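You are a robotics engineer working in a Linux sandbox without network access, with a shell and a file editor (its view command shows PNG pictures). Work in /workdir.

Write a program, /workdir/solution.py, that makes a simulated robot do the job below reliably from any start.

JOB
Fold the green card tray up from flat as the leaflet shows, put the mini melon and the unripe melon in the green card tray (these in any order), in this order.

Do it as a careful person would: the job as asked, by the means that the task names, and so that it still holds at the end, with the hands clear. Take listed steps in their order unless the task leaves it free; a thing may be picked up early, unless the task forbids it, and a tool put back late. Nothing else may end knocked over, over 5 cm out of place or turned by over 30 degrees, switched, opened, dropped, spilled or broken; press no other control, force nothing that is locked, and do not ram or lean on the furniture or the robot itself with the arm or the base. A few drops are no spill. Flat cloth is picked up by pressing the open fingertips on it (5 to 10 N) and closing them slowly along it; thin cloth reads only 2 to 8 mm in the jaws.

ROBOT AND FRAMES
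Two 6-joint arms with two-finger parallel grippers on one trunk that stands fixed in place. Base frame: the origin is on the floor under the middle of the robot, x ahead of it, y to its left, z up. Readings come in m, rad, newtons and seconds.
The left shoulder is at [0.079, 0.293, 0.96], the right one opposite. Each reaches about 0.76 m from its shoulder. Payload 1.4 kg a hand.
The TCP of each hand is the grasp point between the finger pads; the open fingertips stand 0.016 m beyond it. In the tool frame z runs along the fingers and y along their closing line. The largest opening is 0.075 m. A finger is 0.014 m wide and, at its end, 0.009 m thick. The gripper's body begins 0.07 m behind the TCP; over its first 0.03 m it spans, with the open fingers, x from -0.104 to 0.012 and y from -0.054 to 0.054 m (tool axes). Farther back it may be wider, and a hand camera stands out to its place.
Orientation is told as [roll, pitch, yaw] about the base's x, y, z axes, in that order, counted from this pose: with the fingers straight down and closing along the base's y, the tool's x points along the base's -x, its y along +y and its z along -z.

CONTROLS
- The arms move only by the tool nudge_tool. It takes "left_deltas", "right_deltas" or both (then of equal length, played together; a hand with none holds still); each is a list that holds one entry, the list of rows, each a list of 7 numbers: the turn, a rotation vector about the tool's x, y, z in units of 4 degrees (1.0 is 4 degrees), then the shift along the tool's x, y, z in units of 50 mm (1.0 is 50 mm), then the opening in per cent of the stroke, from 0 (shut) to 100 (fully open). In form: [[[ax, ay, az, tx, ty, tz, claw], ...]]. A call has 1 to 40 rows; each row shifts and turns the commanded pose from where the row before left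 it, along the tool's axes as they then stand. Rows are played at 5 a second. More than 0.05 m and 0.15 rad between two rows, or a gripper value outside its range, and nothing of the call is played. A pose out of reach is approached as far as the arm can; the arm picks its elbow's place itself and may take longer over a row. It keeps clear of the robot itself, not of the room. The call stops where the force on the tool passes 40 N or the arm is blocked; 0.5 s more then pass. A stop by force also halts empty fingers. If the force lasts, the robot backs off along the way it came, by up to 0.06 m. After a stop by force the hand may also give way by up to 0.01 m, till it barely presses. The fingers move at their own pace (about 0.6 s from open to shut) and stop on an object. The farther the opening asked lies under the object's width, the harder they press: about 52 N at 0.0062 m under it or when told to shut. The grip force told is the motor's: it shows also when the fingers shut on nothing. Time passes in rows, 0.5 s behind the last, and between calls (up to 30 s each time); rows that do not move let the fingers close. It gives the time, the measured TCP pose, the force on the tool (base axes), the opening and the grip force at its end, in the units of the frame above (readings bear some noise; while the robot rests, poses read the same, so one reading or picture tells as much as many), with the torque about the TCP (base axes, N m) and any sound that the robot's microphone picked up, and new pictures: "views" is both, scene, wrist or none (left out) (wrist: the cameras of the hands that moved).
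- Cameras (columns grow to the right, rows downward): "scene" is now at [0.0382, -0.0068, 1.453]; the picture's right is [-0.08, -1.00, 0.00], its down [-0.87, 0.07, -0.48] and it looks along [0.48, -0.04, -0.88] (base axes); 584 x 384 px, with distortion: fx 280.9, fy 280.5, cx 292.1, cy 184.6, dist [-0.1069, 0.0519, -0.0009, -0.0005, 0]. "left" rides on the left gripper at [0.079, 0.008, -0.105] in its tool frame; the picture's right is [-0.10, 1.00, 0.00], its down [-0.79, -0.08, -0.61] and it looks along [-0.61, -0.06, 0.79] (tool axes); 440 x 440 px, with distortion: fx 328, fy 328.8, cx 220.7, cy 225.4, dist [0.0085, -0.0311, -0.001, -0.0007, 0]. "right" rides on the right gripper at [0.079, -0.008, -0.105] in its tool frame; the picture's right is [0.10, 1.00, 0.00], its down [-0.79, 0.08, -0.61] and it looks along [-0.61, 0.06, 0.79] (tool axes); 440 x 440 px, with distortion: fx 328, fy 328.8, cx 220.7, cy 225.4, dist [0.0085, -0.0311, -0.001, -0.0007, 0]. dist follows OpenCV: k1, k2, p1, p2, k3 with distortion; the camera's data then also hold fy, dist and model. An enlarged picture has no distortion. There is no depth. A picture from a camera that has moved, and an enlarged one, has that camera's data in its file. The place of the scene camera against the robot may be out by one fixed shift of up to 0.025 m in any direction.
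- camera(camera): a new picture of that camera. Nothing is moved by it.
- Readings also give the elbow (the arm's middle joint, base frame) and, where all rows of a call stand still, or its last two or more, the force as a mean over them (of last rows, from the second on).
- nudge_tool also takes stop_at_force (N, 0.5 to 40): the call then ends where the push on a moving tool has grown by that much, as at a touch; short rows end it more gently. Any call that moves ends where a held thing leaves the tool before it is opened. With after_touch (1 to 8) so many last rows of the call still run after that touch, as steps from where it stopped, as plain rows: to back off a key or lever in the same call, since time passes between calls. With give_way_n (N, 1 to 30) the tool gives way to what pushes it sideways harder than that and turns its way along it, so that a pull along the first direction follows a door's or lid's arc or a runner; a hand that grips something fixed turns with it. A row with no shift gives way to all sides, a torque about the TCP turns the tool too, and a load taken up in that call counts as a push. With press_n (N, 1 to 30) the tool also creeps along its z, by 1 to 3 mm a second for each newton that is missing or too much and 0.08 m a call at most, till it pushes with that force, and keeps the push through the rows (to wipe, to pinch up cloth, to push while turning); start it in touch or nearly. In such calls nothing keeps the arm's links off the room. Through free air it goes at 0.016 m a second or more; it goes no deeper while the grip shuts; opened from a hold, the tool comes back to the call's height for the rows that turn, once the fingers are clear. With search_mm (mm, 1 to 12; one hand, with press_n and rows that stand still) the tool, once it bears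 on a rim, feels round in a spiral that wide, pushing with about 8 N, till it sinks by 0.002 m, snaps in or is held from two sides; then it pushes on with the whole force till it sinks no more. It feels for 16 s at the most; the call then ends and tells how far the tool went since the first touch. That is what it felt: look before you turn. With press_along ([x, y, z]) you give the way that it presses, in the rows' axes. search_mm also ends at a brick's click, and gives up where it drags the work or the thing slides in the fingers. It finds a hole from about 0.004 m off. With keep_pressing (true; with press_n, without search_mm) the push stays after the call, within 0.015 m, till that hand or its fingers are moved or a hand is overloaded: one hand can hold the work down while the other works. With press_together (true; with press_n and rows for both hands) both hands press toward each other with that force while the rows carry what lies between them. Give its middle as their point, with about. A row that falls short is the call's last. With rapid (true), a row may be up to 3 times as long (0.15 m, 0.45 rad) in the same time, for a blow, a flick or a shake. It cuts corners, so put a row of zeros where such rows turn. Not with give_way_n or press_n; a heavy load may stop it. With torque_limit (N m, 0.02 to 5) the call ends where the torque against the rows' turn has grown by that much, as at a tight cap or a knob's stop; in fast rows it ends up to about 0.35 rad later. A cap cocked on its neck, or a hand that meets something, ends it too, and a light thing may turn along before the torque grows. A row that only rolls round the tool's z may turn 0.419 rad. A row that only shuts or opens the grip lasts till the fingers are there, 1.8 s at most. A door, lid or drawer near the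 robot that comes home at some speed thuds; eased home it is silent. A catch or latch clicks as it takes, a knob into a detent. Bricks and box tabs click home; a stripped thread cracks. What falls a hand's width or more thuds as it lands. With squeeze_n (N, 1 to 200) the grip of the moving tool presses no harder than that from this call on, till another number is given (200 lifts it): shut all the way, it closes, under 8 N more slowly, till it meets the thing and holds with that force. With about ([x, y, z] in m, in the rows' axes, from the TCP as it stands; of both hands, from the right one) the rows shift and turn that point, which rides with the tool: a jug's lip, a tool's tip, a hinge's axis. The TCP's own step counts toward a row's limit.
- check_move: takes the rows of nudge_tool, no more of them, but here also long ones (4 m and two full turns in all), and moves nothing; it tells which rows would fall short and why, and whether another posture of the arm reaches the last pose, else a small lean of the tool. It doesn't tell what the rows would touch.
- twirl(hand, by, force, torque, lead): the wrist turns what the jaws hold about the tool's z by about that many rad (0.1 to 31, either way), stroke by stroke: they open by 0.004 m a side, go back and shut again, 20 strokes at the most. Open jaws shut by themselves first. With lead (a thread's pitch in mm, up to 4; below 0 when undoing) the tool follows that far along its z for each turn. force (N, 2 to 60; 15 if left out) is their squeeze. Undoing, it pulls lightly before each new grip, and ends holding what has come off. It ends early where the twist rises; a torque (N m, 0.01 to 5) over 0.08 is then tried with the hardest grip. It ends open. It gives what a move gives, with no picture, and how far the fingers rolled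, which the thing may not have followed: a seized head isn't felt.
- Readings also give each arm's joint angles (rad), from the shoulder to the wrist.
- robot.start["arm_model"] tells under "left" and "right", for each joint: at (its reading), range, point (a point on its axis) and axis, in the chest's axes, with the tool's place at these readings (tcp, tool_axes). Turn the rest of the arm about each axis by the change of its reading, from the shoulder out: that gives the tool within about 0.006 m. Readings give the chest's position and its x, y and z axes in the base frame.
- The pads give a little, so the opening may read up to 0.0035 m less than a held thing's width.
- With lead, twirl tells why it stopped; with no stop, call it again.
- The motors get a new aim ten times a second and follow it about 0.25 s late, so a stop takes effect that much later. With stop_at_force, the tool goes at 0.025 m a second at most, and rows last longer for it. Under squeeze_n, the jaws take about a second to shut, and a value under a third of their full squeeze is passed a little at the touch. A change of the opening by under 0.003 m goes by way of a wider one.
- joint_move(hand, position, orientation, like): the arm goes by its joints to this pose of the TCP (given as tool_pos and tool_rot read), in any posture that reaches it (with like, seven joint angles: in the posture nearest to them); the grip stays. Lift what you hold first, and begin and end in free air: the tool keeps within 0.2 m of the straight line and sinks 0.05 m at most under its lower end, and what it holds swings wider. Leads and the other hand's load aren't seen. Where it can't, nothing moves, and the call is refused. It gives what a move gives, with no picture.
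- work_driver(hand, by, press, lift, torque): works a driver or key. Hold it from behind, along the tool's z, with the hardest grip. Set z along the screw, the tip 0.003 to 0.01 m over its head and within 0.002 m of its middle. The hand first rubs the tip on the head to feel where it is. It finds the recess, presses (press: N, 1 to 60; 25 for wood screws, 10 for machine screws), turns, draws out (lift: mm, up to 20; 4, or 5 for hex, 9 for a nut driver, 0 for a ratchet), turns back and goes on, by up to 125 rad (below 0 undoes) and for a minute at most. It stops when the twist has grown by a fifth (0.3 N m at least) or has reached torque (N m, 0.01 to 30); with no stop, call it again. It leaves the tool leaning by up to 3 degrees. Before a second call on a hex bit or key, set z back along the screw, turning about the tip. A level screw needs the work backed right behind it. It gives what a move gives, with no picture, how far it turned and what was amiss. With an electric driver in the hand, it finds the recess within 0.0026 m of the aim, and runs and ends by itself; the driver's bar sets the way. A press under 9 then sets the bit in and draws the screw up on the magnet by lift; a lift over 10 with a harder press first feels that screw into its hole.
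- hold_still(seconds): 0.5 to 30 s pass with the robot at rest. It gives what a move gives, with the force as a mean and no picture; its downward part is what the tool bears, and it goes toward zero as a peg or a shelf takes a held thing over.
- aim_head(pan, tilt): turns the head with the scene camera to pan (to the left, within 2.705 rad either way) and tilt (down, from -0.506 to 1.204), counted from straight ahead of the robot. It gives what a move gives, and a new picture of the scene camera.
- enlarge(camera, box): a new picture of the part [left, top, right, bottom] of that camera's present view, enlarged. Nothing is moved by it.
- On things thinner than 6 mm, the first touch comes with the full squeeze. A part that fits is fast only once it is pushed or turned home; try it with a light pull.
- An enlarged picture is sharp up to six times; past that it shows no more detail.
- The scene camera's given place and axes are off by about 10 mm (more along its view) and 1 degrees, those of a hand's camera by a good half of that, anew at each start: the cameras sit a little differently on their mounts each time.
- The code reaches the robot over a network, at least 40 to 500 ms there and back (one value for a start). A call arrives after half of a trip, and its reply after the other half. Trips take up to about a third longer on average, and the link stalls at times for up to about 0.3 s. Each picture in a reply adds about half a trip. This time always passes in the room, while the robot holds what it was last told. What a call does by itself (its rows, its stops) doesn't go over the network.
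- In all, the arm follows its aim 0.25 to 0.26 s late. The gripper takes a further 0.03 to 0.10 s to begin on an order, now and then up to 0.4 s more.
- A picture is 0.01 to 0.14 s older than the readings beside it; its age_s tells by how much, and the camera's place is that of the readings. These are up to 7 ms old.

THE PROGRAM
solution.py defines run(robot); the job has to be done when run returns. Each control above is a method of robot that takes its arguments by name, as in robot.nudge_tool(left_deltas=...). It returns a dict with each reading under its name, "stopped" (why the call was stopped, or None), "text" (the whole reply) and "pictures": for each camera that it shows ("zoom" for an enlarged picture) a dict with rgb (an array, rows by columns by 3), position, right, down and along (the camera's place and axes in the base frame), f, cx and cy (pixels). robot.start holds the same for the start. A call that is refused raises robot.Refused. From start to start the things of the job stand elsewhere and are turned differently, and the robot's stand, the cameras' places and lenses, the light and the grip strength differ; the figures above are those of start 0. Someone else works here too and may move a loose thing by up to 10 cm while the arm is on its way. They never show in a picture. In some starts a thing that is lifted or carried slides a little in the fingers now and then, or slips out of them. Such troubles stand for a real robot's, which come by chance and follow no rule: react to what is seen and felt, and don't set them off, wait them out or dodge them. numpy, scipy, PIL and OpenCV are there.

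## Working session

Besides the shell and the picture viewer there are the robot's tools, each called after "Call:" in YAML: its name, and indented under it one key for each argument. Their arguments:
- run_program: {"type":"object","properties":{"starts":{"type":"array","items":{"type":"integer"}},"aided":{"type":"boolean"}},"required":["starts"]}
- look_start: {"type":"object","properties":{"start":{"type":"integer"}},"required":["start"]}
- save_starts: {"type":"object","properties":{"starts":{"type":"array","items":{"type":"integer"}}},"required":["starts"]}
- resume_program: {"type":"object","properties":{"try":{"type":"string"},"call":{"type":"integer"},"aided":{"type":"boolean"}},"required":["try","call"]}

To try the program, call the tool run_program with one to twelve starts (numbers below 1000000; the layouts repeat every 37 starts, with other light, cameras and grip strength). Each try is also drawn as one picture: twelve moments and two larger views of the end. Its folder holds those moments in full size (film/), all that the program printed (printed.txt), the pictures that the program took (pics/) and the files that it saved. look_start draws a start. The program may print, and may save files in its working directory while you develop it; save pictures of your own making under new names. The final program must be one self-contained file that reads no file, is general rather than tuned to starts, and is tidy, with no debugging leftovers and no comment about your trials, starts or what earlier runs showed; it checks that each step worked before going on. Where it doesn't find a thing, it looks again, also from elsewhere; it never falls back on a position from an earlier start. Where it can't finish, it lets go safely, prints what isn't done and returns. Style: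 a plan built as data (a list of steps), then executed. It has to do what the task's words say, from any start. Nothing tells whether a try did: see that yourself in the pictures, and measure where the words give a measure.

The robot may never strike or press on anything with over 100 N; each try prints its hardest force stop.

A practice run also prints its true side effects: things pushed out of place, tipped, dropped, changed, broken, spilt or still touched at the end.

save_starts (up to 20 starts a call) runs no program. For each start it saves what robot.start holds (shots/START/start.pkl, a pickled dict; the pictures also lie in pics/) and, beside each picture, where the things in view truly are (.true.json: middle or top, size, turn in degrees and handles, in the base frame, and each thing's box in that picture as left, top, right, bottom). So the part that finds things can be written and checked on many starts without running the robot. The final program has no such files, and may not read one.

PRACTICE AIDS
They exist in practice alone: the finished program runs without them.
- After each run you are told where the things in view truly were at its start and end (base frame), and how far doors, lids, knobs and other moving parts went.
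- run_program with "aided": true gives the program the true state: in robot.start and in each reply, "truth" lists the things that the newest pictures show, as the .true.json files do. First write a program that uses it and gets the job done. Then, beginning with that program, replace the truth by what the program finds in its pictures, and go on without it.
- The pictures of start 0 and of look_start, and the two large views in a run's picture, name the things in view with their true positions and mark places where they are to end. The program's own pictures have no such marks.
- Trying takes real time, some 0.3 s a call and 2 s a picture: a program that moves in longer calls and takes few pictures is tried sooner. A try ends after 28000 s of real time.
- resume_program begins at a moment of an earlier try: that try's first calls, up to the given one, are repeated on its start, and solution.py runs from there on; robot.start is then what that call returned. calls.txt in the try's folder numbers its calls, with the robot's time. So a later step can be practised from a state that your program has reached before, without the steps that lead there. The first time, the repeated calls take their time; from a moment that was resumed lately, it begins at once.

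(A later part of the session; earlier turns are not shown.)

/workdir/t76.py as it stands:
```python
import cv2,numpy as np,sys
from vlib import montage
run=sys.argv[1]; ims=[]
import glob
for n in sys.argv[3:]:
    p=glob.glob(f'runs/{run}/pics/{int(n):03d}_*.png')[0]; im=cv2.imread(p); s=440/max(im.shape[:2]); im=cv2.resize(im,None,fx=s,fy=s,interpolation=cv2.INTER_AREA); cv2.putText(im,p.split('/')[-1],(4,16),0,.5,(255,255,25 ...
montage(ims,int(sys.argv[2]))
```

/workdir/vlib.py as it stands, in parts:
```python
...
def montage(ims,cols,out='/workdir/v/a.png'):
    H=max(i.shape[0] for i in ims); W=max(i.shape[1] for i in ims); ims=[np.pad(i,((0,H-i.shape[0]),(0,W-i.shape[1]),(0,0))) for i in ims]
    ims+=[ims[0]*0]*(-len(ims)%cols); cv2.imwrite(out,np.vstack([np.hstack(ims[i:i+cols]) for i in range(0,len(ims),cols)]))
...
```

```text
truly, parts that move: green card tray left outer wall turns from 90 (shut) to 0 (open) degrees: 0 at the start, -4.8 to 90.4 on the way, 89.6 at the end; green card tray left wall top turns from 90 (shut) to 0 (open) degrees: 0 at the start, -0.7 to 98.7 on the way, 93.8 at the end; green card tray left front ear turns from 90 (shut) to 0 (open) degrees: 0 at the start, -54.8 to 154.7 on the way, 89.6 at the end; green card tray left back ear turns from 90 (shut) to 0 (open) degrees: 0 at the start, -71.9 to 160.7 on the way, 89.6 at the end; green card tray left inner wall turns from 90 (shut) to 0 (open) degrees: 0 at the start, -0.4 to 109.8 on the way, 85.5 at the end; green card tray front wall turns from 90 (shut) to 0 (open) degrees: 0 at the start, 0 to 153.9 on the way, 91.2 at the end; green card tray back wall turns from 90 (shut) to 0 (open) degrees: 0 at the start, 0 to 159.1 on the way, 87.5 at the end; green card tray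 right outer wall turns from 90 (shut) to 0 (open) degrees: 0 at the start, 0 to 90.4 on the way, 89.6 at the end
The tray is folded and both melons are in it.

start 337: the program ran to its end; ended at 985 s after 508 calls; force stops 0; side effects: none; picture: runs/064_start337/film.png
truly, at the start (base frame, m): green card tray middle [0.295, 0.093, 0.741], turned -48.0 degrees; mini melon middle [0.735, -0.118, 0.772], turned 9.0 degrees; green card tray inside top [0.298, 0.096, 0.743], turned -48.0 degrees; unripe melon middle [0.72, -0.02, 0.772], turned -171.0 degrees; green card tray back wall middle [0.37, 0.161, 0.741], turned to 0.0 degrees (shut 90.0, open 0.0); green card tray left back ear middle [0.267, 0.272, 0.741], turned to 0.0 degrees (shut 90.0, open 0.0); green card tray left outer wall middle [0.191, 0.208, 0.741], turned to 0.0 degrees (shut 90.0, open 0.0); green card tray right back ear middle [0.471, 0.049, 0.741], turned to 0.0 degrees (shut 90.0, open 0.0); leaflet middle [0.632, 0.322, 0.873], turned -44.0 degrees; green card tray left wall top middle [0.167, 0.233, 0.741], turned to 0.0 degrees (shut 90.0, open 0.0); green card tray left inner wall middle [0.144, 0.259, 0.741], turned to 0.0 degrees (shut 90.0, open 0.0); green card tray right outer wall middle [0.4, -0.021, 0.741], turned to 0.0 degrees (shut 90.0, open 0.0); green card tray front wall middle [0.221, 0.025, 0.741], turned to 0.0 degrees (shut 90.0, open 0.0); green card tray right wall top middle [0.424, -0.047, 0.741], turned to 0.0 degrees (shut 90.0, open 0.0); green card tray right inner wall middle [0.447, -0.072, 0.741], turned to 0.0 degrees (shut 90.0, open 0.0); green card tray right front ear middle [0.324, -0.085, 0.741], turned to 0.0 degrees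 (shut 90.0, open 0.0)
truly, at the end (base frame, m): green card tray middle [0.401, 0.034, 0.741], turned -105.0 degrees; mini melon middle [0.401, 0.088, 0.77], turned -4.0 degrees; green card tray inside top [0.405, 0.033, 0.743], turned -105.0 degrees; unripe melon middle [0.386, -0.024, 0.77], turned -112.0 degrees; green card tray right wall top middle [0.37, -0.083, 0.804], turned to 90.6 degrees (shut 90.0, open 0.0); green card tray right outer wall middle [0.369, -0.086, 0.773], turned to 89.6 degrees (shut 90.0, open 0.0); green card tray right inner wall middle [0.371, -0.079, 0.773], turned to 88.8 degrees (shut 90.0, open 0.0); green card tray left wall top middle [0.432, 0.15, 0.804], turned to 93.6 degrees (shut 90.0, open 0.0); leaflet middle [0.634, 0.324, 0.873], turned -44.0 degrees; green card tray left outer wall middle [0.433, 0.153, 0.773], turned to 89.6 degrees (shut 90.0, open 0.0); green card tray left inner wall middle [0.431, 0.146, 0.773], turned to 85.8 degrees (shut 90.0, open 0.0)
truly, parts that move: green card tray back wall turns from 90 (shut) to 0 (open) degrees: 0 at the start, 0 to 155.5 on the way, 90.9 at the end; green card tray left back ear turns from 90 (shut) to 0 (open) degrees: 0 at the start, -60.3 to 166 on the way, 89.6 at the end; green card tray left outer wall turns from 90 (shut) to 0 (open) degrees: 0 at the start, -0.3 to 90.5 on the way, 89.6 at the end; green card tray right back ear turns from 90 (shut) to 0 (open) degrees: 0 at the start, -60.3 to 155.7 on the way, 89.6 at the end; green card tray left wall top turns from 90 (shut) to 0 (open) degrees: 0 at the start, -0.7 to 99.1 on the way, 93.6 at the end; green card tray left inner wall turns from 90 (shut) to 0 (open) degrees: 0 at the start, -0.3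 to 109.9 on the way, 85.8 at the end; green card tray right outer wall turns from 90 (shut) to 0 (open) degrees: 0 at the start, 0 to 90.5 on the way, 89.6 at the end; green card tray front wall turns from 90 (shut) to 0 (open) degrees: 0 at the start, 0 to 153.2 on the way, 90.9 at the end
The tray is folded and both melons are in it.

start 338: the program ran to its end; ended at 1414 s after 676 calls; force stops 0; side effects: none; picture: runs/064_start338/film.png
truly, at the start (base frame, m): green card tray middle [0.314, 0.112, 0.741], turned -33.0 degrees; mini melon middle [0.726, -0.048, 0.772], turned 124.0 degrees; green card tray inside top [0.316, 0.116, 0.743], turned -33.0 degrees; unripe melon middle [0.643, -0.102, 0.772], turned -56.0 degrees; green card tray back wall middle [0.369, 0.197, 0.741], turned to 0.0 degrees (shut 90.0, open 0.0); green card tray front wall middle [0.26, 0.028, 0.741], turned to 0.0 degrees (shut 90.0, open 0.0); green card tray left outer wall middle [0.184, 0.196, 0.741], turned to 0.0 degrees (shut 90.0, open 0.0); green card tray right front ear middle [0.387, -0.053, 0.741], turned to 0.0 degrees (shut 90.0, open 0.0); green card tray left back ear middle [0.241, 0.277, 0.741], turned to 0.0 degrees (shut 90.0, open 0.0); green card tray left wall top middle [0.155, 0.215, 0.741], turned to 0.0 degrees (shut 90.0, open 0.0); green card tray left front ear middle [0.133, 0.111, 0.741], turned to 0.0 degrees (shut 90.0, open 0.0); green card tray right outer wall middle [0.444, 0.028, 0.741], turned to 0.0 degrees (shut 90.0, open 0.0); green card tray right back ear middle [0.495, 0.114, 0.741], turned to 0.0 degrees (shut 90.0, open 0.0); green card tray left inner wall middle [0.126, 0.234, 0.741], turned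 to 0.0 degrees (shut 90.0, open 0.0); green card tray right wall top middle [0.474, 0.009, 0.741], turned to 0.0 degrees (shut 90.0, open 0.0); green card tray right inner wall middle [0.503, -0.009, 0.741], turned to 0.0 degrees (shut 90.0, open 0.0)
truly, at the end (base frame, m): green card tray middle [0.393, -0.004, 0.741], turned -85.0 degrees; mini melon middle [0.391, 0.06, 0.77], turned 76.0 degrees; green card tray inside top [0.397, -0.003, 0.743], turned -85.0 degrees; unripe melon middle [0.39, -0.05, 0.77], turned -85.0 degrees; green card tray right wall top middle [0.404, -0.123, 0.804], turned to 92.5 degrees (shut 90.0, open 0.0); green card tray right outer wall middle [0.404, -0.127, 0.773], turned to 89.6 degrees (shut 90.0, open 0.0); green card tray right inner wall middle [0.404, -0.119, 0.773], turned to 86.9 degrees (shut 90.0, open 0.0); leaflet middle [0.592, 0.311, 0.873], turned -25.0 degrees; green card tray left wall top middle [0.382, 0.116, 0.804], turned to 92.9 degrees (shut 90.0, open 0.0); green card tray front wall middle [0.325, -0.01, 0.773], turned to 91.2 degrees (shut 90.0, open 0.0); green card tray left outer wall middle [0.381, 0.119, 0.773], turned to 89.6 degrees (shut 90.0, open 0.0); green card tray left inner wall middle [0.382, 0.112, 0.773], turned to 86.4 degrees (shut 90.0, open 0.0); green card tray left back ear middle [0.419, 0.12, 0.771], turned to 89.6 degrees (shut 90.0, open 0.0); green card tray back wall middle [0.461, 0.003, 0.773], turned to 91.1 degrees (shut 90.0, open 0.0)
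truly, parts that move: green card tray back wall turns from 90 (shut) to 0 (open) degrees: 0 at the start, 0 to 159.4 on the way, 91.1 at the end; green card tray front wall turns from 90 (shut) to 0 (open) degrees: 0 at the start, 0 to 151.8 on the way, 91.2 at the end; green card tray left outer wall turns from 90 (shut) to 0 (open) degrees: 0 at the start, -8.1 to 90.4 on the way, 89.6 at the end; green card tray right front ear turns from 90 (shut) to 0 (open) degrees: 0 at the start, -44.6 to 164.1 on the way, 89.6 at the end; green card tray left back ear turns from 90 (shut) to 0 (open) degrees: 0 at the start, -73 to 153.3 on the way, 89.6 at the end; green card tray left wall top turns from 90 (shut) to 0 (open) degrees: 0 at the start, 0 to 98.9 on the way, 92.9 at the end; green card tray left front ear turns from 90 (shut) to 0 (open) degrees: 0 at the start, -47.6 to 171.6 on the way, 90 at the end; green card tray right outer wall turns from 90 (shut) to 0 (open) degrees: 0 at the start, 0 to 90.6 on the way, 89.6 at the end
Trouble in trying to turn in the near ear of the left end: the left hand did not get down to its place
Trouble in trying to turn in the near ear of the left end: the left hand did not get down to its place
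The tray is folded and both melons are in it.

start 339: the program ran to its end; ended at 1244 s after 630 calls; force stops 0; side effects: none; picture: runs/064_start339/film.png
truly, at the start (base frame, m): green card tray middle [0.481, 0.207, 0.741], turned -82.0 degrees; mini melon middle [0.519, -0.167, 0.772], turned -165.0 degrees; green card tray inside top [0.485, 0.208, 0.743], turned -82.0 degrees; unripe melon middle [0.544, -0.263, 0.772], turned 15.0 degrees; green card tray right front ear middle [0.403, 0.044, 0.741], turned to 0.0 degrees (shut 90.0, open 0.0); green card tray front wall middle [0.382, 0.194, 0.741], turned to 0.0 degrees (shut 90.0, open 0.0); green card tray right inner wall middle [0.511, -0.015, 0.741], turned to 0.0 degrees (shut 90.0, open 0.0); melon rest middle [0.532, -0.215, 0.744], turned -165.0 degrees; green card tray right wall top middle [0.507, 0.019, 0.741], turned to 0.0 degrees (shut 90.0, open 0.0); green card tray right outer wall middle [0.502, 0.054, 0.741], turned to 0.0 degrees (shut 90.0, open 0.0); green card tray left front ear middle [0.363, 0.343, 0.741], turned to 0.0 degrees (shut 90.0, open 0.0); green card tray left outer wall middle [0.46, 0.361, 0.741], turned to 0.0 degrees (shut 90.0, open 0.0); green card tray left wall top middle [0.456, 0.395, 0.741], turned to 0.0 degrees (shut 90.0, open 0.0); green card tray back wall middle [0.581, 0.221, 0.741], turned to 0.0 degrees (shut 90.0, open 0.0); green card tray right back ear middle [0.6, 0.071, 0.741], turned to 0.0 degrees (shut 90.0, open 0.0); green card tray left inner wall middle [0.451, 0.429, 0.741], turned to 0.0 degrees (shut 90.0, open 0.0)
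truly, at the end (base frame, m): green card tray middle [0.395, 0.091, 0.741], turned -93.0 degrees; unripe melon middle [0.396, 0.123, 0.77], turned 108.0 degrees; green card tray left wall top middle [0.402, 0.211, 0.804], turned to 94.2 degrees (shut 90.0, open 0.0); green card tray left outer wall middle [0.402, 0.214, 0.773], turned to 89.6 degrees (shut 90.0, open 0.0); green card tray right wall top middle [0.387, -0.029, 0.805], turned to 83.9 degrees (shut 90.0, open 0.0); melon rest middle [0.532, -0.215, 0.744], turned -165.0 degrees; green card tray right outer wall middle [0.387, -0.032, 0.773], turned to 89.6 degrees (shut 90.0, open 0.0); green card tray front wall middle [0.326, 0.095, 0.773], turned to 91.2 degrees (shut 90.0, open 0.0)
truly, parts that move: green card tray right front ear turns from 90 (shut) to 0 (open) degrees: 0 at the start, -39.3 to 157.5 on the way, 89.6 at the end; green card tray front wall turns from 90 (shut) to 0 (open) degrees: 0 at the start, 0 to 150.5 on the way, 91.2 at the end; green card tray right inner wall turns from 90 (shut) to 0 (open) degrees: 0 at the start, -1.1 to 109.7 on the way, 95.4 at the end; green card tray right wall top turns from 90 (shut) to 0 (open) degrees: 0 at the start, -1.5 to 98.2 on the way, 83.9 at the end; green card tray right outer wall turns from 90 (shut) to 0 (open) degrees: 0 at the start, 0 to 90.4 on the way, 89.6 at the end; green card tray left front ear turns from 90 (shut) to 0 (open) degrees: 0 at the start, -42.7 to 170.5 on the way, 89.7 at the end; green card tray left outer wall turns from 90 (shut) to 0 (open) degrees: 0 at the start, -2.3 to 90.5 on the way, 89.6 at the end; green card tray left wall top turns from 90 (shut) to 0 (open) degrees: 0 at the start, -0.7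 to 99.1 on the way, 94.2 at the end
Trouble in trying to turn in the far ear of the right end: the arms cannot reach that part of the tray
The tray is folded and both melons are in it.

start 340: the program ran to its end; ended at 1579 s after 775 calls; force stops 0; side effects: none; picture: runs/064_start340/film.png
truly, at the start (base frame, m): green card tray middle [0.395, 0.134, 0.741], turned -67.0 degrees; mini melon middle [0.755, -0.154, 0.772], turned 23.0 degrees; green card tray inside top [0.399, 0.135, 0.743], turned -67.0 degrees; unripe melon middle [0.719, -0.062, 0.772], turned -157.0 degrees; green card tray front wall middle [0.303, 0.094, 0.741], turned to 0.0 degrees (shut 90.0, open 0.0); green card tray left front ear middle [0.244, 0.233, 0.741], turned to 0.0 degrees (shut 90.0, open 0.0); green card tray left outer wall middle [0.334, 0.276, 0.741], turned to 0.0 degrees (shut 90.0, open 0.0); green card tray left wall top middle [0.32, 0.308, 0.741], turned to 0.0 degrees (shut 90.0, open 0.0); green card tray left inner wall middle [0.306, 0.339, 0.741], turned to 0.0 degrees (shut 90.0, open 0.0); green card tray back wall middle [0.488, 0.174, 0.741], turned to 0.0 degrees (shut 90.0, open 0.0); green card tray left back ear middle [0.426, 0.312, 0.741], turned to 0.0 degrees (shut 90.0, open 0.0); green card tray right front ear middle [0.364, -0.045, 0.741], turned to 0.0 degrees (shut 90.0, open 0.0); green card tray right outer wall middle [0.457, -0.009, 0.741], turned to 0.0 degrees (shut 90.0, open 0.0); green card tray right wall top middle [0.471, -0.041, 0.741], turned to 0.0 degrees (shut 90.0, open 0.0); green card tray right back ear middle [0.546, 0.034, 0.741], turned to 0.0 degrees (shut 90.0, open 0.0); green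 card tray right inner wall middle [0.484, -0.072, 0.741], turned to 0.0 degrees (shut 90.0, open 0.0)
truly, at the end (base frame, m): green card tray middle [0.411, 0.076, 0.741], turned -71.0 degrees; mini melon middle [0.755, -0.154, 0.772], turned 23.0 degrees; green card tray inside top [0.414, 0.078, 0.743], turned -71.0 degrees; unripe melon middle [0.719, -0.062, 0.772], turned -157.0 degrees; green card tray left wall top middle [0.372, 0.19, 0.804], turned to 93.6 degrees (shut 90.0, open 0.0); green card tray left outer wall middle [0.371, 0.193, 0.773], turned to 89.6 degrees (shut 90.0, open 0.0); green card tray left back ear middle [0.408, 0.202, 0.772], turned to 89.6 degrees (shut 90.0, open 0.0); green card tray left inner wall middle [0.373, 0.186, 0.773], turned to 85.8 degrees (shut 90.0, open 0.0); green card tray right wall top middle [0.449, -0.037, 0.804], turned to 91.7 degrees (shut 90.0, open 0.0); green card tray right front ear middle [0.414, -0.049, 0.771], turned to 89.6 degrees (shut 90.0, open 0.0); green card tray right outer wall middle [0.45, -0.041, 0.773], turned to 89.6 degrees (shut 90.0, open 0.0); green card tray right inner wall middle [0.448, -0.034, 0.773], turned to 87.6 degrees (shut 90.0, open 0.0); leaflet middle [0.665, 0.374, 0.873], turned -45.0 degrees; green card tray right back ear middle [0.485, -0.025, 0.772], turned to 89.6 degrees (shut 90.0, open 0.0)
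truly, parts that move: green card tray front wall turns from 90 (shut) to 0 (open) degrees: 0 at the start, 0 to 159.8 on the way, 91.2 at the end; green card tray left front ear turns from 90 (shut) to 0 (open) degrees: 0 at the start, -74.3 to 159.1 on the way, 89.6 at the end; green card tray left outer wall turns from 90 (shut) to 0 (open) degrees: 0 at the start, -0.5 to 90.5 on the way, 89.6 at the end; green card tray left wall top turns from 90 (shut) to 0 (open) degrees: 0 at the start, -0.7 to 98.7 on the way, 93.6 at the end; green card tray left inner wall turns from 90 (shut) to 0 (open) degrees: 0 at the start, -0.4 to 109.9 on the way, 85.8 at the end; green card tray back wall turns from 90 (shut) to 0 (open) degrees: 0 at the start, 0 to 151.3 on the way, 89.7 at the end; green card tray left back ear turns from 90 (shut) to 0 (open) degrees: 0 at the start, -45.4 to 158.3 on the way, 89.6 at the end; green card tray right front ear turns from 90 (shut) to 0 (open) degrees: 0 at the start, -74.3 to 167.7 on the way, 89.6 at the end
Stopped: could not pick up the unripe melon. Not done: put the melons in the tray; the last look.

start 341: the program ran to its end; ended at 1380 s after 711 calls; force stops 0; side effects: none; picture: runs/064_start341/film.png
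truly, at the start (base frame, m): green card tray middle [0.504, 0.197, 0.741], turned -97.0 degrees; mini melon middle [0.491, -0.254, 0.772], turned -174.0 degrees; green card tray inside top [0.508, 0.197, 0.743], turned -97.0 degrees; unripe melon middle [0.499, -0.353, 0.772], turned 6.0 degrees; green card tray right inner wall middle [0.475, -0.025, 0.741], turned to 0.0 degrees (shut 90.0, open 0.0); green card tray right front ear middle [0.386, 0.06, 0.741], turned to 0.0 degrees (shut 90.0, open 0.0); green card tray left front ear middle [0.425, 0.36, 0.741], turned to 0.0 degrees (shut 90.0, open 0.0); green card tray right wall top middle [0.48, 0.009, 0.741], turned to 0.0 degrees (shut 90.0, open 0.0); melon rest middle [0.495, -0.304, 0.744], turned -174.0 degrees; green card tray right outer wall middle [0.484, 0.043, 0.741], turned to 0.0 degrees (shut 90.0, open 0.0); green card tray left inner wall middle [0.533, 0.42, 0.741], turned to 0.0 degrees (shut 90.0, open 0.0); green card tray left wall top middle [0.528, 0.385, 0.741], turned to 0.0 degrees (shut 90.0, open 0.0); green card tray left outer wall middle [0.524, 0.351, 0.741], turned to 0.0 degrees (shut 90.0, open 0.0); green card tray front wall middle [0.404, 0.21, 0.741], turned to 0.0 degrees (shut 90.0, open 0.0); green card tray right back ear middle [0.583, 0.035, 0.741], turned to 0.0 degrees (shut 90.0, open 0.0)
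truly, at the end (base frame, m): green card tray middle [0.476, 0.019, 0.741], turned -103.0 degrees; mini melon middle [0.47, -0.037, 0.77], turned -163.0 degrees; green card tray inside top [0.48, 0.018, 0.743], turned -103.0 degrees; unripe melon middle [0.489, 0.057, 0.77], turned 58.0 degrees; green card tray right wall top middle [0.45, -0.099, 0.804], turned to 92.6 degrees (shut 90.0, open 0.0); melon rest middle [0.495, -0.304, 0.744], turned -174.0 degrees; green card tray right outer wall middle [0.449, -0.102, 0.773], turned to 89.6 degrees (shut 90.0, open 0.0); green card tray right inner wall middle [0.451, -0.095, 0.773], turned to 86.7 degrees (shut 90.0, open 0.0); green card tray right back ear middle [0.489, -0.107, 0.774], turned to 89.6 degrees (shut 90.0, open 0.0); green card tray left wall top middle [0.503, 0.136, 0.804], turned to 93.7 degrees (shut 90.0, open 0.0); green card tray left outer wall middle [0.503, 0.139, 0.773], turned to 89.6 degrees (shut 90.0, open 0.0); green card tray front wall middle [0.41, 0.034, 0.773], turned to 91.2 degrees (shut 90.0, open 0.0)
truly, parts that move: green card tray right inner wall turns from 90 (shut) to 0 (open) degrees: 0 at the start, -1 to 112.2 on the way, 86.7 at the end; green card tray right front ear turns from 90 (shut) to 0 (open) degrees: 0 at the start, -52.4 to 165.1 on the way, 89.6 at the end; green card tray left front ear turns from 90 (shut) to 0 (open) degrees: 0 at the start, -52.4 to 165.7 on the way, 89.6 at the end; green card tray right wall top turns from 90 (shut) to 0 (open) degrees: 0 at the start, -1.4 to 98.8 on the way, 92.6 at the end; green card tray right outer wall turns from 90 (shut) to 0 (open) degrees: 0 at the start, 0 to 90.5 on the way, 89.6 at the end;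 green card tray left inner wall turns from 90 (shut) to 0 (open) degrees: 0 at the start, -0.3 to 112.5 on the way, 85.6 at the end; green card tray left wall top turns from 90 (shut) to 0 (open) degrees: 0 at the start, -0.7 to 98.8 on the way, 93.7 at the end; green card tray left outer wall turns from 90 (shut) to 0 (open) degrees: 0 at the start, 0 to 90.5 on the way, 89.6 at the end
Trouble in trying to turn in the near ear of the right end: the right hand did not get down to its place
The tray is folded and both melons are in it.

start 342: the program ran to its end; ended at 1015 s after 508 calls; force stops 0; side effects: none; picture: runs/064_start342/film.png
truly, at the start (base frame, m): green card tray middle [0.438, 0.131, 0.741], turned -44.0 degrees; mini melon middle [0.666, -0.244, 0.772], turned 2.0 degrees; green card tray inside top [0.441, 0.134, 0.743], turned -44.0 degrees; unripe melon middle [0.664, -0.145, 0.772], turned -178.0 degrees; green card tray left front ear middle [0.26, 0.165, 0.741], turned to 0.0 degrees (shut 90.0, open 0.0); green card tray front wall middle [0.368, 0.059, 0.741], turned to 0.0 degrees (shut 90.0, open 0.0); green card tray left outer wall middle [0.326, 0.239, 0.741], turned to 0.0 degrees (shut 90.0, open 0.0); green card tray left wall top middle [0.301, 0.263, 0.741], turned to 0.0 degrees (shut 90.0, open 0.0); green card tray left inner wall middle [0.277, 0.287, 0.741], turned to 0.0 degrees (shut 90.0, open 0.0); green card tray left back ear middle [0.398, 0.307, 0.741], turned to 0.0 degrees (shut 90.0, open 0.0); green card tray back wall middle [0.508, 0.204, 0.741], turned to 0.0 degrees (shut 90.0, open 0.0); green card tray right front ear middle [0.478, -0.045, 0.741], turned to 0.0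 degrees (shut 90.0, open 0.0); green card tray right outer wall middle [0.55, 0.024, 0.741], turned to 0.0 degrees (shut 90.0, open 0.0); green card tray right wall top middle [0.575, -0.001, 0.741], turned to 0.0 degrees (shut 90.0, open 0.0); green card tray right back ear middle [0.616, 0.098, 0.741], turned to 0.0 degrees (shut 90.0, open 0.0); green card tray right inner wall middle [0.599, -0.024, 0.741], turned to 0.0 degrees (shut 90.0, open 0.0)
truly, at the end (base frame, m): green card tray middle [0.394, 0.072, 0.741], turned -88.0 degrees; mini melon middle [0.392, 0.119, 0.77], turned 29.0 degrees; green card tray inside top [0.398, 0.072, 0.743], turned -88.0 degrees; unripe melon middle [0.396, 0.005, 0.77], turned -100.0 degrees; green card tray left wall top middle [0.391, 0.192, 0.804], turned to 91.7 degrees (shut 90.0, open 0.0); green card tray right wall top middle [0.398, -0.048, 0.804], turned to 92.6 degrees (shut 90.0, open 0.0); green card tray left outer wall middle [0.391, 0.196, 0.773], turned to 89.6 degrees (shut 90.0, open 0.0); green card tray left inner wall middle [0.391, 0.188, 0.773], turned to 87.6 degrees (shut 90.0, open 0.0); green card tray right outer wall middle [0.398, -0.051, 0.773], turned to 89.6 degrees (shut 90.0, open 0.0); green card tray right inner wall middle [0.398, -0.044, 0.773], turned to 86.7 degrees (shut 90.0, open 0.0); leaflet middle [0.666, 0.372, 0.873], turned -52.0 degrees; green card tray front wall middle [0.325, 0.07, 0.773], turned to 89.2 degrees (shut 90.0, open 0.0)
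truly, parts that move: green card tray left front ear turns from 90 (shut) to 0 (open) degrees: 0 at the start, -65.7 to 158.7 on the way, 89.6 at the end; green card tray front wall turns from 90 (shut) to 0 (open) degrees: 0 at the start, 0 to 157.2 on the way, 89.2 at the end; green card tray left outer wall turns from 90 (shut) to 0 (open) degrees: 0 at the start, -0.4 to 90.5 on the way, 89.6 at the end; green card tray left wall top turns from 90 (shut) to 0 (open) degrees: 0 at the start, -0.7 to 99.1 on the way, 91.7 at the end; green card tray left inner wall turns from 90 (shut) to 0 (open) degrees: 0 at the start, -0.4 to 104.2 on the way, 87.6 at the end; green card tray left back ear turns from 90 (shut) to 0 (open) degrees: 0 at the start, -51.7 to 159.8 on the way, 89.6 at the end; green card tray back wall turns from 90 (shut) to 0 (open) degrees: 0 at the start, 0 to 152.9 on the way, 88.9 at the end; green card tray right front ear turns from 90 (shut) to 0 (open) degrees: 0 at the start, -65.7 to 164.1 on the way, 89.6 at the end
The tray is folded and both melons are in it.

start 343: the program ran to its end; ended at 1270 s after 586 calls; force stops 0; side effects: none; picture: runs/064_start343/film.png
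truly, at the start (base frame, m): green card tray middle [0.463, 0.218, 0.741], turned -101.0 degrees; mini melon middle [0.446, -0.29, 0.772], turned -38.0 degrees; green card tray inside top [0.467, 0.217, 0.743], turned -101.0 degrees; unripe melon middle [0.509, -0.213, 0.772], turned 142.0 degrees; green card tray right inner wall middle [0.421, -0.002, 0.741], turned to 0.0 degrees (shut 90.0, open 0.0); green card tray right front ear middle [0.337, 0.088, 0.741], turned to 0.0 degrees (shut 90.0, open 0.0); green card tray right wall top middle [0.427, 0.031, 0.741], turned to 0.0 degrees (shut 90.0, open 0.0); green card tray front wall middle [0.364, 0.237, 0.741], turned to 0.0 degrees (shut 90.0, open 0.0); melon rest middle [0.477, -0.251, 0.744], turned -38.0 degrees; green card tray right outer wall middle [0.434, 0.066, 0.741], turned to 0.0 degrees (shut 90.0, open 0.0); green card tray right back ear middle [0.532, 0.051, 0.741], turned to 0.0 degrees (shut 90.0, open 0.0); green card tray left front ear middle [0.394, 0.385, 0.741], turned to 0.0 degrees (shut 90.0, open 0.0); green card tray back wall middle [0.562, 0.199, 0.741], turned to 0.0 degrees (shut 90.0, open 0.0); green card tray left outer wall middle [0.492, 0.37, 0.741], turned to 0.0 degrees (shut 90.0, open 0.0); green card tray left wall top middle [0.499, 0.404, 0.741], turned to 0.0 degrees (shut 90.0, open 0.0); green card tray left inner wall middle [0.505, 0.438, 0.741], turned to 0.0 degrees (shut 90.0, open 0.0)
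truly, at the end (base frame, m): green card tray middle [0.393, 0.092, 0.741], turned -99.0 degrees; mini melon middle [0.406, 0.148, 0.77], turned 78.0 degrees; green card tray inside top [0.397, 0.092, 0.743], turned -99.0 degrees; unripe melon middle [0.39, 0.05, 0.77], turned -100.0 degrees; green card tray left wall top middle [0.412, 0.211, 0.804], turned to 94.2 degrees (shut 90.0, open 0.0); melon rest middle [0.477, -0.251, 0.744], turned -38.0 degrees; green card tray right wall top middle [0.374, -0.027, 0.805], turned to 89.5 degrees (shut 90.0, open 0.0); green card tray left outer wall middle [0.413, 0.214, 0.773], turned to 89.6 degrees (shut 90.0, open 0.0); green card tray left inner wall middle [0.411, 0.207, 0.773], turned to 85.1 degrees (shut 90.0, open 0.0); green card tray right outer wall middle [0.373, -0.03, 0.773], turned to 89.6 degrees (shut 90.0, open 0.0); green card tray right inner wall middle [0.375, -0.023, 0.774], turned to 89.8 degrees (shut 90.0, open 0.0); green card tray right front ear middle [0.337, -0.02, 0.771], turned to 89.8 degrees (shut 90.0, open 0.0); green card tray front wall middle [0.325, 0.103, 0.773], turned to 91.2 degrees (shut 90.0, open 0.0)
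truly, parts that move: green card tray right inner wall turns from 90 (shut) to 0 (open) degrees: 0 at the start, -0.3 to 110.9 on the way, 89.8 at the end; green card tray right front ear turns from 90 (shut) to 0 (open) degrees: 0 at the start, -57.6 to 170.7 on the way, 89.8 at the end; green card tray right wall top turns from 90 (shut) to 0 (open) degrees: 0 at the start, -0.7 to 98.8 on the way, 89.5 at the end; green card tray front wall turns from 90 (shut) to 0 (open) degrees: 0 at the start, 0 to 154.7 on the way, 91.2 at the end; green card tray right outer wall turns from 90 (shut) to 0 (open) degrees: 0 at the start, 0 to 90.4 on the way, 89.6 at the end; green card tray right back ear turns from 90 (shut) to 0 (open) degrees: 0 at the start, -55.1 to 152.4 on the way, 89.6 at the end; green card tray left front ear turns from 90 (shut) to 0 (open) degrees: 0 at the start, -57.6 to 160.3 on the way, 89.6 at the end; green card tray back wall turns from 90 (shut) to 0 (open) degrees: 0 at the start, 0 to 153.9 on the way, 91 at the end
Trouble in trying to turn in the far ear of the left end: the left hand did not get down to its place
The tray is folded and both melons are in it.

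start 344: the program ran to its end; ended at 1317 s after 614 calls; force stops 0; side effects: none; picture: runs/064_start344/film.png
truly, at the start (base frame, m): green card tray middle [0.393, 0.092, 0.741], turned -30.0 degrees; mini melon middle [0.802, -0.215, 0.772], turned 111.0 degrees; green card tray inside top [0.395, 0.095, 0.743], turned -30.0 degrees; unripe melon middle [0.709, -0.25, 0.772], turned -69.0 degrees; green card tray front wall middle [0.343, 0.004, 0.741], turned to 0.0 degrees (shut 90.0, open 0.0); green card tray left front ear middle [0.212, 0.081, 0.741], turned to 0.0 degrees (shut 90.0, open 0.0); green card tray left outer wall middle [0.259, 0.169, 0.741], turned to 0.0 degrees (shut 90.0, open 0.0); green card tray left wall top middle [0.228, 0.187, 0.741], turned to 0.0 degrees (shut 90.0, open 0.0); green card tray back wall middle [0.443, 0.179, 0.741], turned to 0.0 degrees (shut 90.0, open 0.0); green card tray left inner wall middle [0.199, 0.204, 0.741], turned to 0.0 degrees (shut 90.0, open 0.0); green card tray left back ear middle [0.312, 0.253, 0.741], turned to 0.0 degrees (shut 90.0, open 0.0); green card tray right front ear middle [0.474, -0.07, 0.741], turned to 0.0 degrees (shut 90.0, open 0.0); green card tray right outer wall middle [0.527, 0.014, 0.741], turned to 0.0 degrees (shut 90.0, open 0.0); green card tray right wall top middle [0.557, -0.003, 0.741], turned to 0.0 degrees (shut 90.0, open 0.0); green card tray right back ear middle [0.573, 0.102, 0.741], turned to 0.0 degrees (shut 90.0, open 0.0); green card tray right inner wall middle [0.587, -0.02, 0.741], turned to 0.0 degrees (shut 90.0, open 0.0)
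truly, at the end (base frame, m): green card tray middle [0.381, 0.04, 0.741], turned -90.0 degrees; mini melon middle [0.398, 0.109, 0.769], turned 100.0 degrees; unripe melon middle [0.382, 0.0, 0.77], turned -101.0 degrees; green card tray right wall top middle [0.381, -0.08, 0.804], turned to 92.1 degrees (shut 90.0, open 0.0); leaflet middle [0.55, 0.432, 0.873], turned -43.0 degrees; green card tray right outer wall middle [0.381, -0.083, 0.773], turned to 89.6 degrees (shut 90.0, open 0.0); green card tray right inner wall middle [0.381, -0.076, 0.773], turned to 87.3 degrees (shut 90.0, open 0.0); green card tray left wall top middle [0.381, 0.161, 0.805], turned to 89.5 degrees (shut 90.0, open 0.0); green card tray left front ear middle [0.342, 0.16, 0.772], turned to 89.6 degrees (shut 90.0, open 0.0); green card tray left outer wall middle [0.381, 0.164, 0.773], turned to 89.5 degrees (shut 90.0, open 0.0); green card tray left inner wall middle [0.381, 0.157, 0.774], turned to 89.8 degrees (shut 90.0, open 0.0); green card tray left back ear middle [0.42, 0.161, 0.773], turned to 89.6 degrees (shut 90.0, open 0.0); green card tray front wall middle [0.312, 0.04, 0.773], turned to 89.5 degrees (shut 90.0, open 0.0)
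truly, parts that move: green card tray front wall turns from 90 (shut) to 0 (open) degrees: 0 at the start, 0 to 149.6 on the way, 89.5 at the end; green card tray left front ear turns from 90 (shut) to 0 (open) degrees: 0 at the start, -39.2 to 170.7 on the way, 89.6 at the end; green card tray left outer wall turns from 90 (shut) to 0 (open) degrees: 0 at the start, -0.5 to 90.5 on the way, 89.5 at the end; green card tray left wall top turns from 90 (shut) to 0 (open) degrees: 0 at the start, -0.4 to 99 on the way, 89.5 at the end; green card tray back wall turns from 90 (shut) to 0 (open) degrees: 0 at the start, 0 to 149.6 on the way, 86.7 at the end; green card tray left inner wall turns from 90 (shut) to 0 (open) degrees: 0 at the start, -0.4 to 109.6 on the way, 89.8 at the end; green card tray left back ear turns from 90 (shut) to 0 (open) degrees: 0 at the start, -39.3 to 159.7 on the way, 89.6 at the end; green card tray right front ear turns from 90 (shut) to 0 (open) degrees: 0 at the start, -37 to 156.8 on the way, 89.6 at the end
The tray is folded and both melons are in it.

start 345: the program ran to its end; ended at 1091 s after 565 calls; force stops 0; side effects: none; picture: runs/064_start345/film.png
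truly, at the start (base frame, m): green card tray middle [0.329, 0.086, 0.741], turned -38.0 degrees; mini melon middle [0.695, -0.039, 0.772], turned -166.0 degrees; green card tray inside top [0.332, 0.089, 0.743], turned -38.0 degrees; unripe melon middle [0.717, -0.135, 0.772], turned 14.0 degrees; green card tray back wall middle [0.391, 0.165, 0.741], turned to 0.0 degrees (shut 90.0, open 0.0); green card tray left back ear middle [0.271, 0.257, 0.741], turned to 0.0 degrees (shut 90.0, open 0.0); green card tray left outer wall middle [0.207, 0.18, 0.741], turned to 0.0 degrees (shut 90.0, open 0.0); green card tray left wall top middle [0.179, 0.202, 0.741], turned to 0.0 degrees (shut 90.0, open 0.0); green card tray left inner wall middle [0.152, 0.223, 0.741], turned to 0.0 degrees (shut 90.0, open 0.0); green card tray front wall middle [0.268, 0.006, 0.741], turned to 0.0 degrees (shut 90.0, open 0.0); leaflet middle [0.543, 0.374, 0.873], turned -51.0 degrees; green card tray right back ear middle [0.51, 0.072, 0.741], turned to 0.0 degrees (shut 90.0, open 0.0); green card tray right outer wall middle [0.452, -0.009, 0.741], turned to 0.0 degrees (shut 90.0, open 0.0); green card tray right wall top middle [0.48, -0.03, 0.741], turned to 0.0 degrees (shut 90.0, open 0.0); green card tray right front ear middle [0.388, -0.085, 0.741], turned to 0.0 degrees (shut 90.0, open 0.0); green card tray right inner wall middle [0.507, -0.051, 0.741], turned to 0.0 degrees (shut 90.0, open 0.0)
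truly, at the end (base frame, m): green card tray middle [0.354, -0.022, 0.741], turned -65.0 degrees; mini melon middle [0.332, 0.02, 0.77], turned -123.0 degrees; green card tray inside top [0.357, -0.02, 0.743], turned -65.0 degrees; unripe melon middle [0.384, -0.089, 0.77], turned 103.0 degrees; green card tray right wall top middle [0.405, -0.131, 0.804], turned to 91.0 degrees (shut 90.0, open 0.0); leaflet middle [0.543, 0.374, 0.873], turned -51.0 degrees; green card tray right outer wall middle [0.406, -0.134, 0.773], turned to 89.6 degrees (shut 90.0, open 0.0); green card tray right inner wall middle [0.403, -0.127, 0.773], turned to 88.4 degrees (shut 90.0, open 0.0); green card tray right back ear middle [0.441, -0.114, 0.774], turned to 89.6 degrees (shut 90.0, open 0.0); green card tray front wall middle [0.291, -0.051, 0.773], turned to 90.7 degrees (shut 90.0, open 0.0); green card tray left wall top middle [0.303, 0.087, 0.804], turned to 92.8 degrees (shut 90.0, open 0.0); green card tray back wall middle [0.418, 0.008, 0.773], turned to 86.7 degrees (shut 90.0, open 0.0); green card tray left back ear middle [0.339, 0.104, 0.774], turned to 89.6 degrees (shut 90.0, open 0.0); green card tray left outer wall middle [0.301, 0.09, 0.773], turned to 89.6 degrees (shut 90.0, open 0.0)
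truly, parts that move: green card tray back wall turns from 90 (shut) to 0 (open) degrees: 0 at the start, 0 to 146 on the way, 86.7 at the end; green card tray left back ear turns from 90 (shut) to 0 (open) degrees: 0 at the start, -26.5 to 160.5 on the way, 89.6 at the end; green card tray left outer wall turns from 90 (shut) to 0 (open) degrees: 0 at the start, -0.9 to 90.5 on the way, 89.6 at the end; green card tray left wall top turns from 90 (shut) to 0 (open) degrees: 0 at the start, -0.7 to 98.1 on the way, 92.8 at the end; green card tray left inner wall turns from 90 (shut) to 0 (open) degrees: 0 at the start, -0.4 to 109.5 on the way, 86.5 at the end; green card tray front wall turns from 90 (shut) to 0 (open) degrees: 0 at the start, 0 to 152.8 on the way, 90.7 at the end; green card tray right back ear turns from 90 (shut) to 0 (open) degrees: 0 at the start, -26.5 to 161.1 on the way, 89.6 at the end; green card tray right outer wall turns from 90 (shut) to 0 (open) degrees: 0 at the start, 0 to 90.6 on the way, 89.6 at the end
Trouble in trying to turn in the far ear of the right end: the arms cannot reach that part of the tray
The tray is folded and both melons are in it.
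```

```bash
cd /workdir; ls runs/064_start339/film; python3 - <<'E'
import cv2,glob,numpy as np
from vlib import montage
ims=[]
for n in range(334,346):
    d=f'runs/064_start{n}/pics/'; first=cv2.imread(d+'000_scene.png'); last=cv2.imread(sorted(glob.glob(d+'*_scene.png'))[-1])
    for im,t in ((first,'start'),(last,'end')):
        im=cv2.resize(im,None,fx=.8,fy=.8,interpolation=cv2.INTER_AREA); cv2.putText(im,f'{n} {t}',(4,16),0,.55,(255,255,255),2); ims.append(im)
montage(ims,4,'v/b.png')
E
ls runs/064_start340/pics | grep png | tail -60 | tr '\n' ' '
```

```text
00_0s.png
01_78s.png
02_127s.png
03_175s.png
04_275s.png
05_432s.png
06_636s.png
07_804s.png
08_992s.png
09_1066s.png
10_1161s.png
11_1244s.png
678_scene.png 680_right.png 682_right.png 684_right.png 687_scene.png 689_right.png 691_right.png 693_right.png 696_scene.png 698_right.png 700_right.png 702_right.png 705_scene.png 707_right.png 709_right.png 711_right.png 714_scene.png 716_right.png 718_right.png 720_right.png 723_scene.png 725_right.png 727_right.png 729_right.png 732_scene.png 734_right.png 736_right.png 738_right.png 741_scene.png 743_right.png 745_right.png 747_right.png 750_scene.png 752_right.png 754_right.png 756_right.png 759_scene.png 761_right.png 763_right.png 765_right.png 768_scene.png 770_right.png 772_right.png 774_right.png 777_scene.png 779_right.png 781_right.png 783_right.png 786_scene.png 788_right.png 790_right.png 792_right.png 795_scene.png 797_right.png 799_right.png 801_right.png 804_scene.png 806_right.png 808_right.png 810_right.png 
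```

View /workdir/v/b.png

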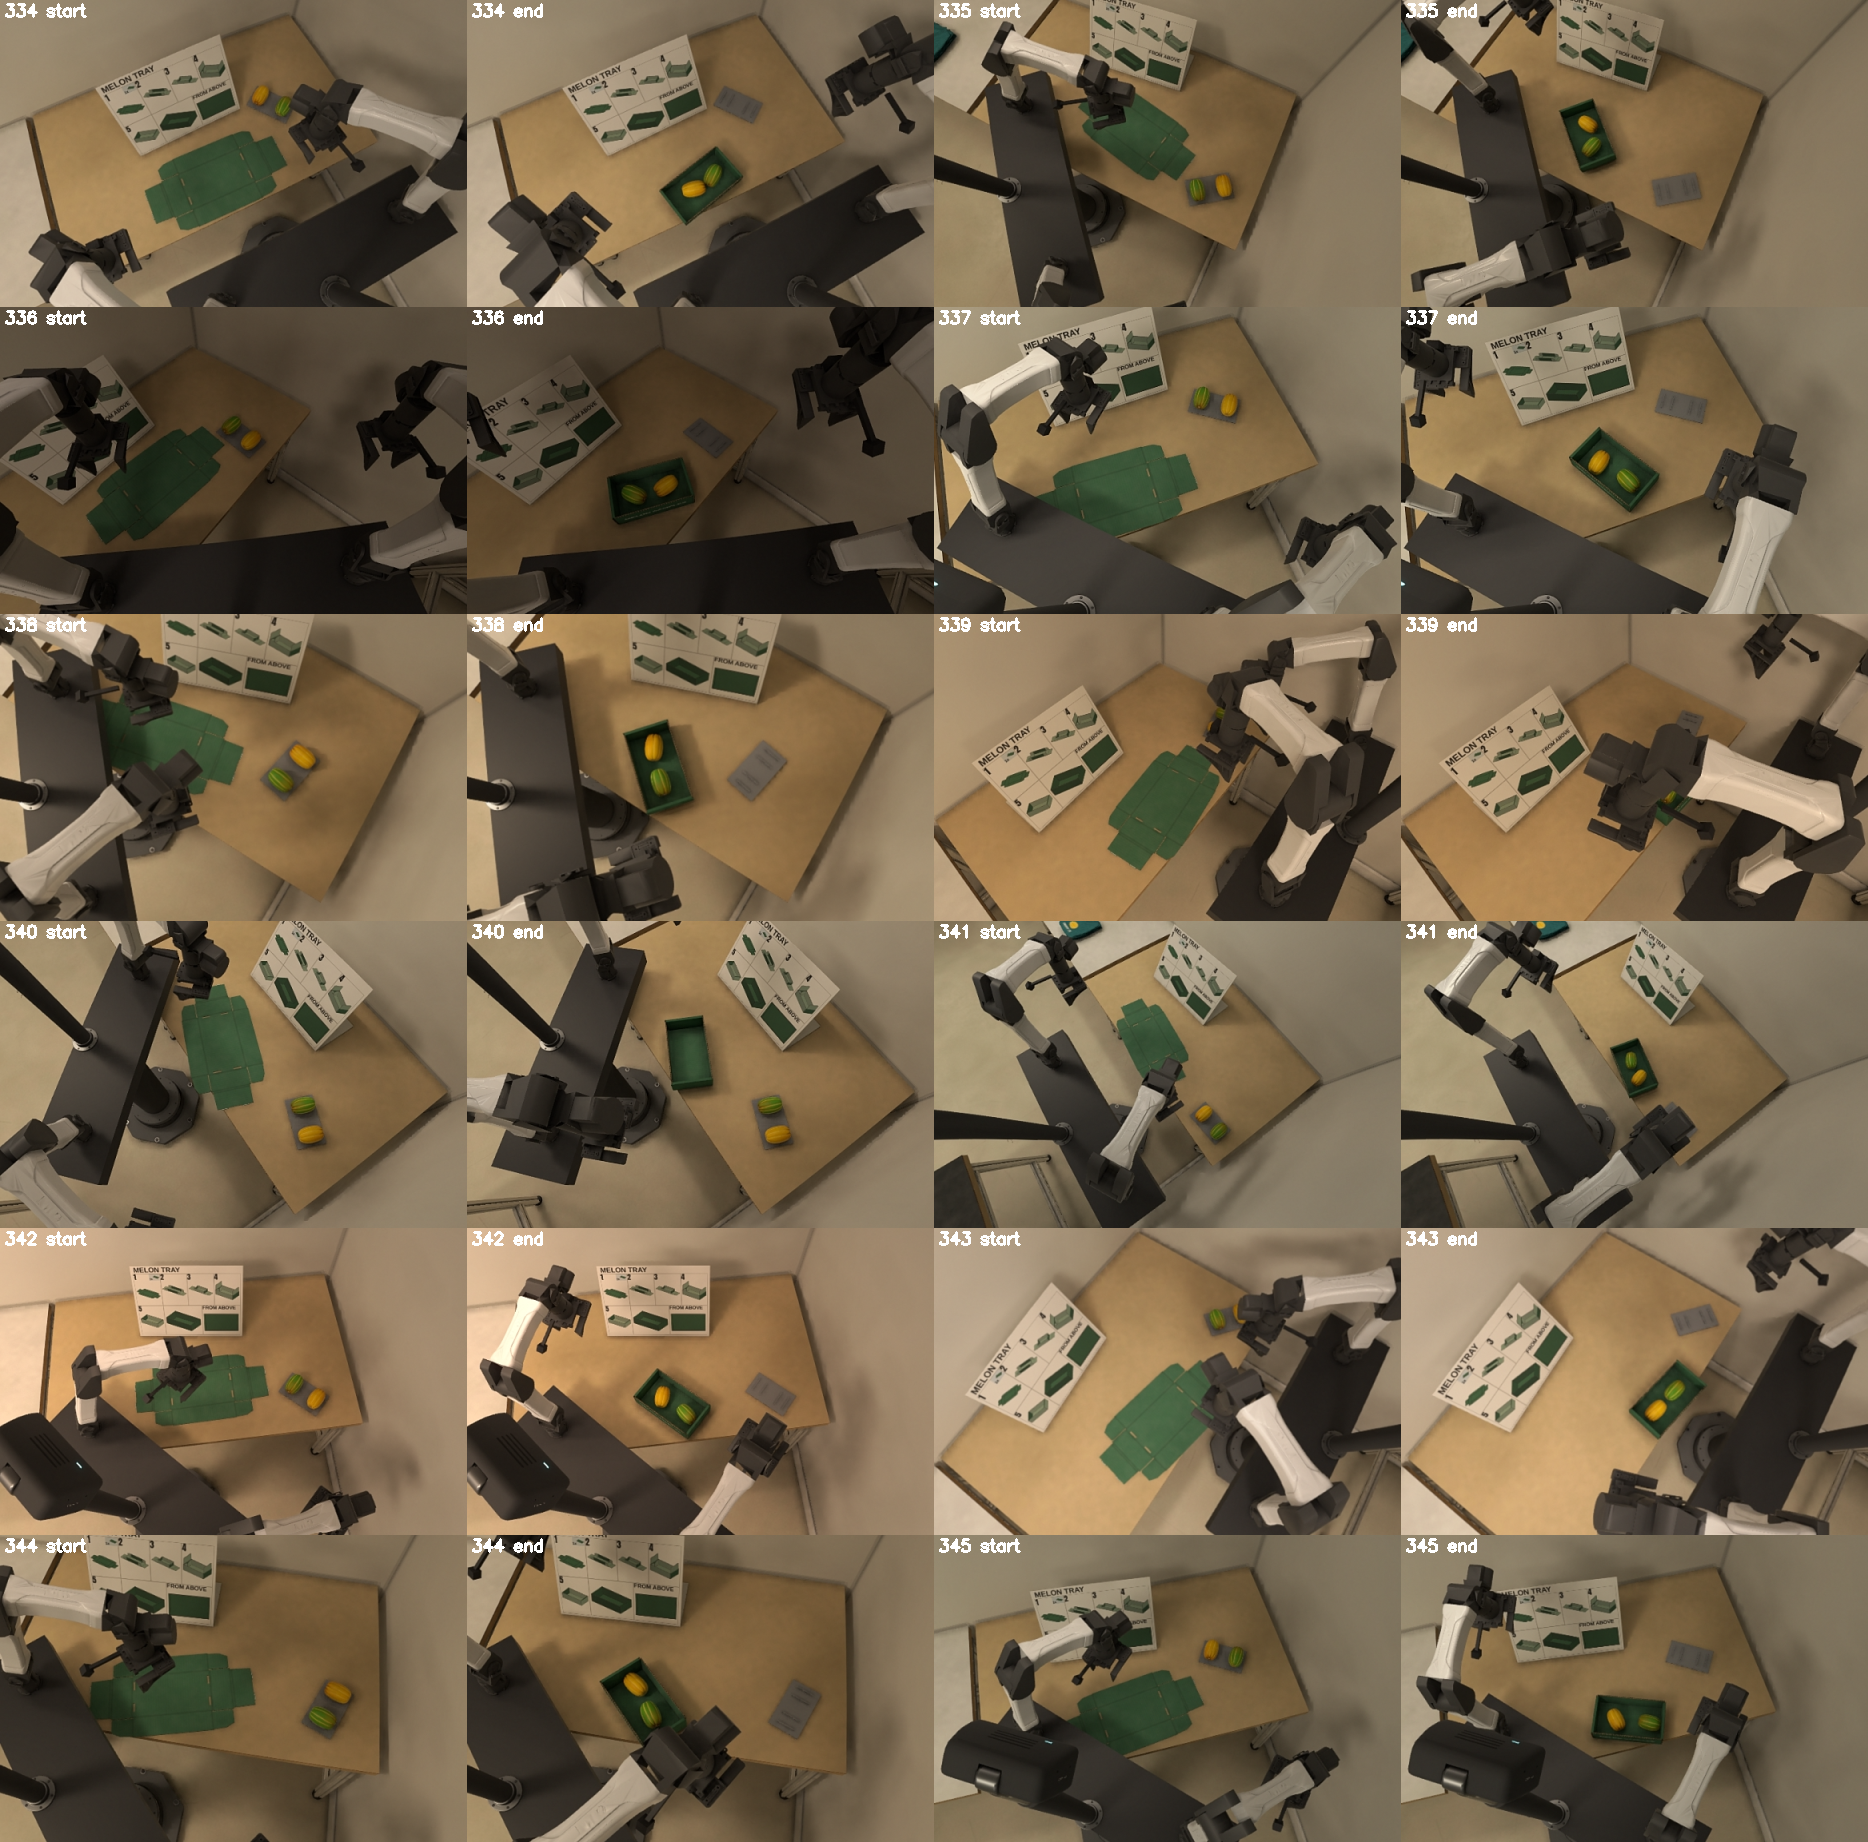

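```bash
cd /workdir && ls runs/064_start340/pics | grep png | tail -100 | head -42 | tr '\n' ' '; python3 t76.py 064_start340 4 678 680 682 684 804 806 808 810
```

```text
585_zoom.png 593_left.png 594_zoom.png 595_scene.png 597_scene.png 599_right.png 601_right.png 603_right.png 606_scene.png 608_right.png 610_right.png 612_right.png 615_scene.png 617_right.png 619_right.png 621_right.png 624_scene.png 626_right.png 628_right.png 630_right.png 633_scene.png 635_right.png 637_right.png 639_right.png 642_scene.png 644_right.png 646_right.png 648_right.png 651_scene.png 653_right.png 655_right.png 657_right.png 660_scene.png 662_right.png 664_right.png 666_right.png 669_scene.png 671_right.png 673_right.png 675_right.png 678_scene.png 680_right.png 
```

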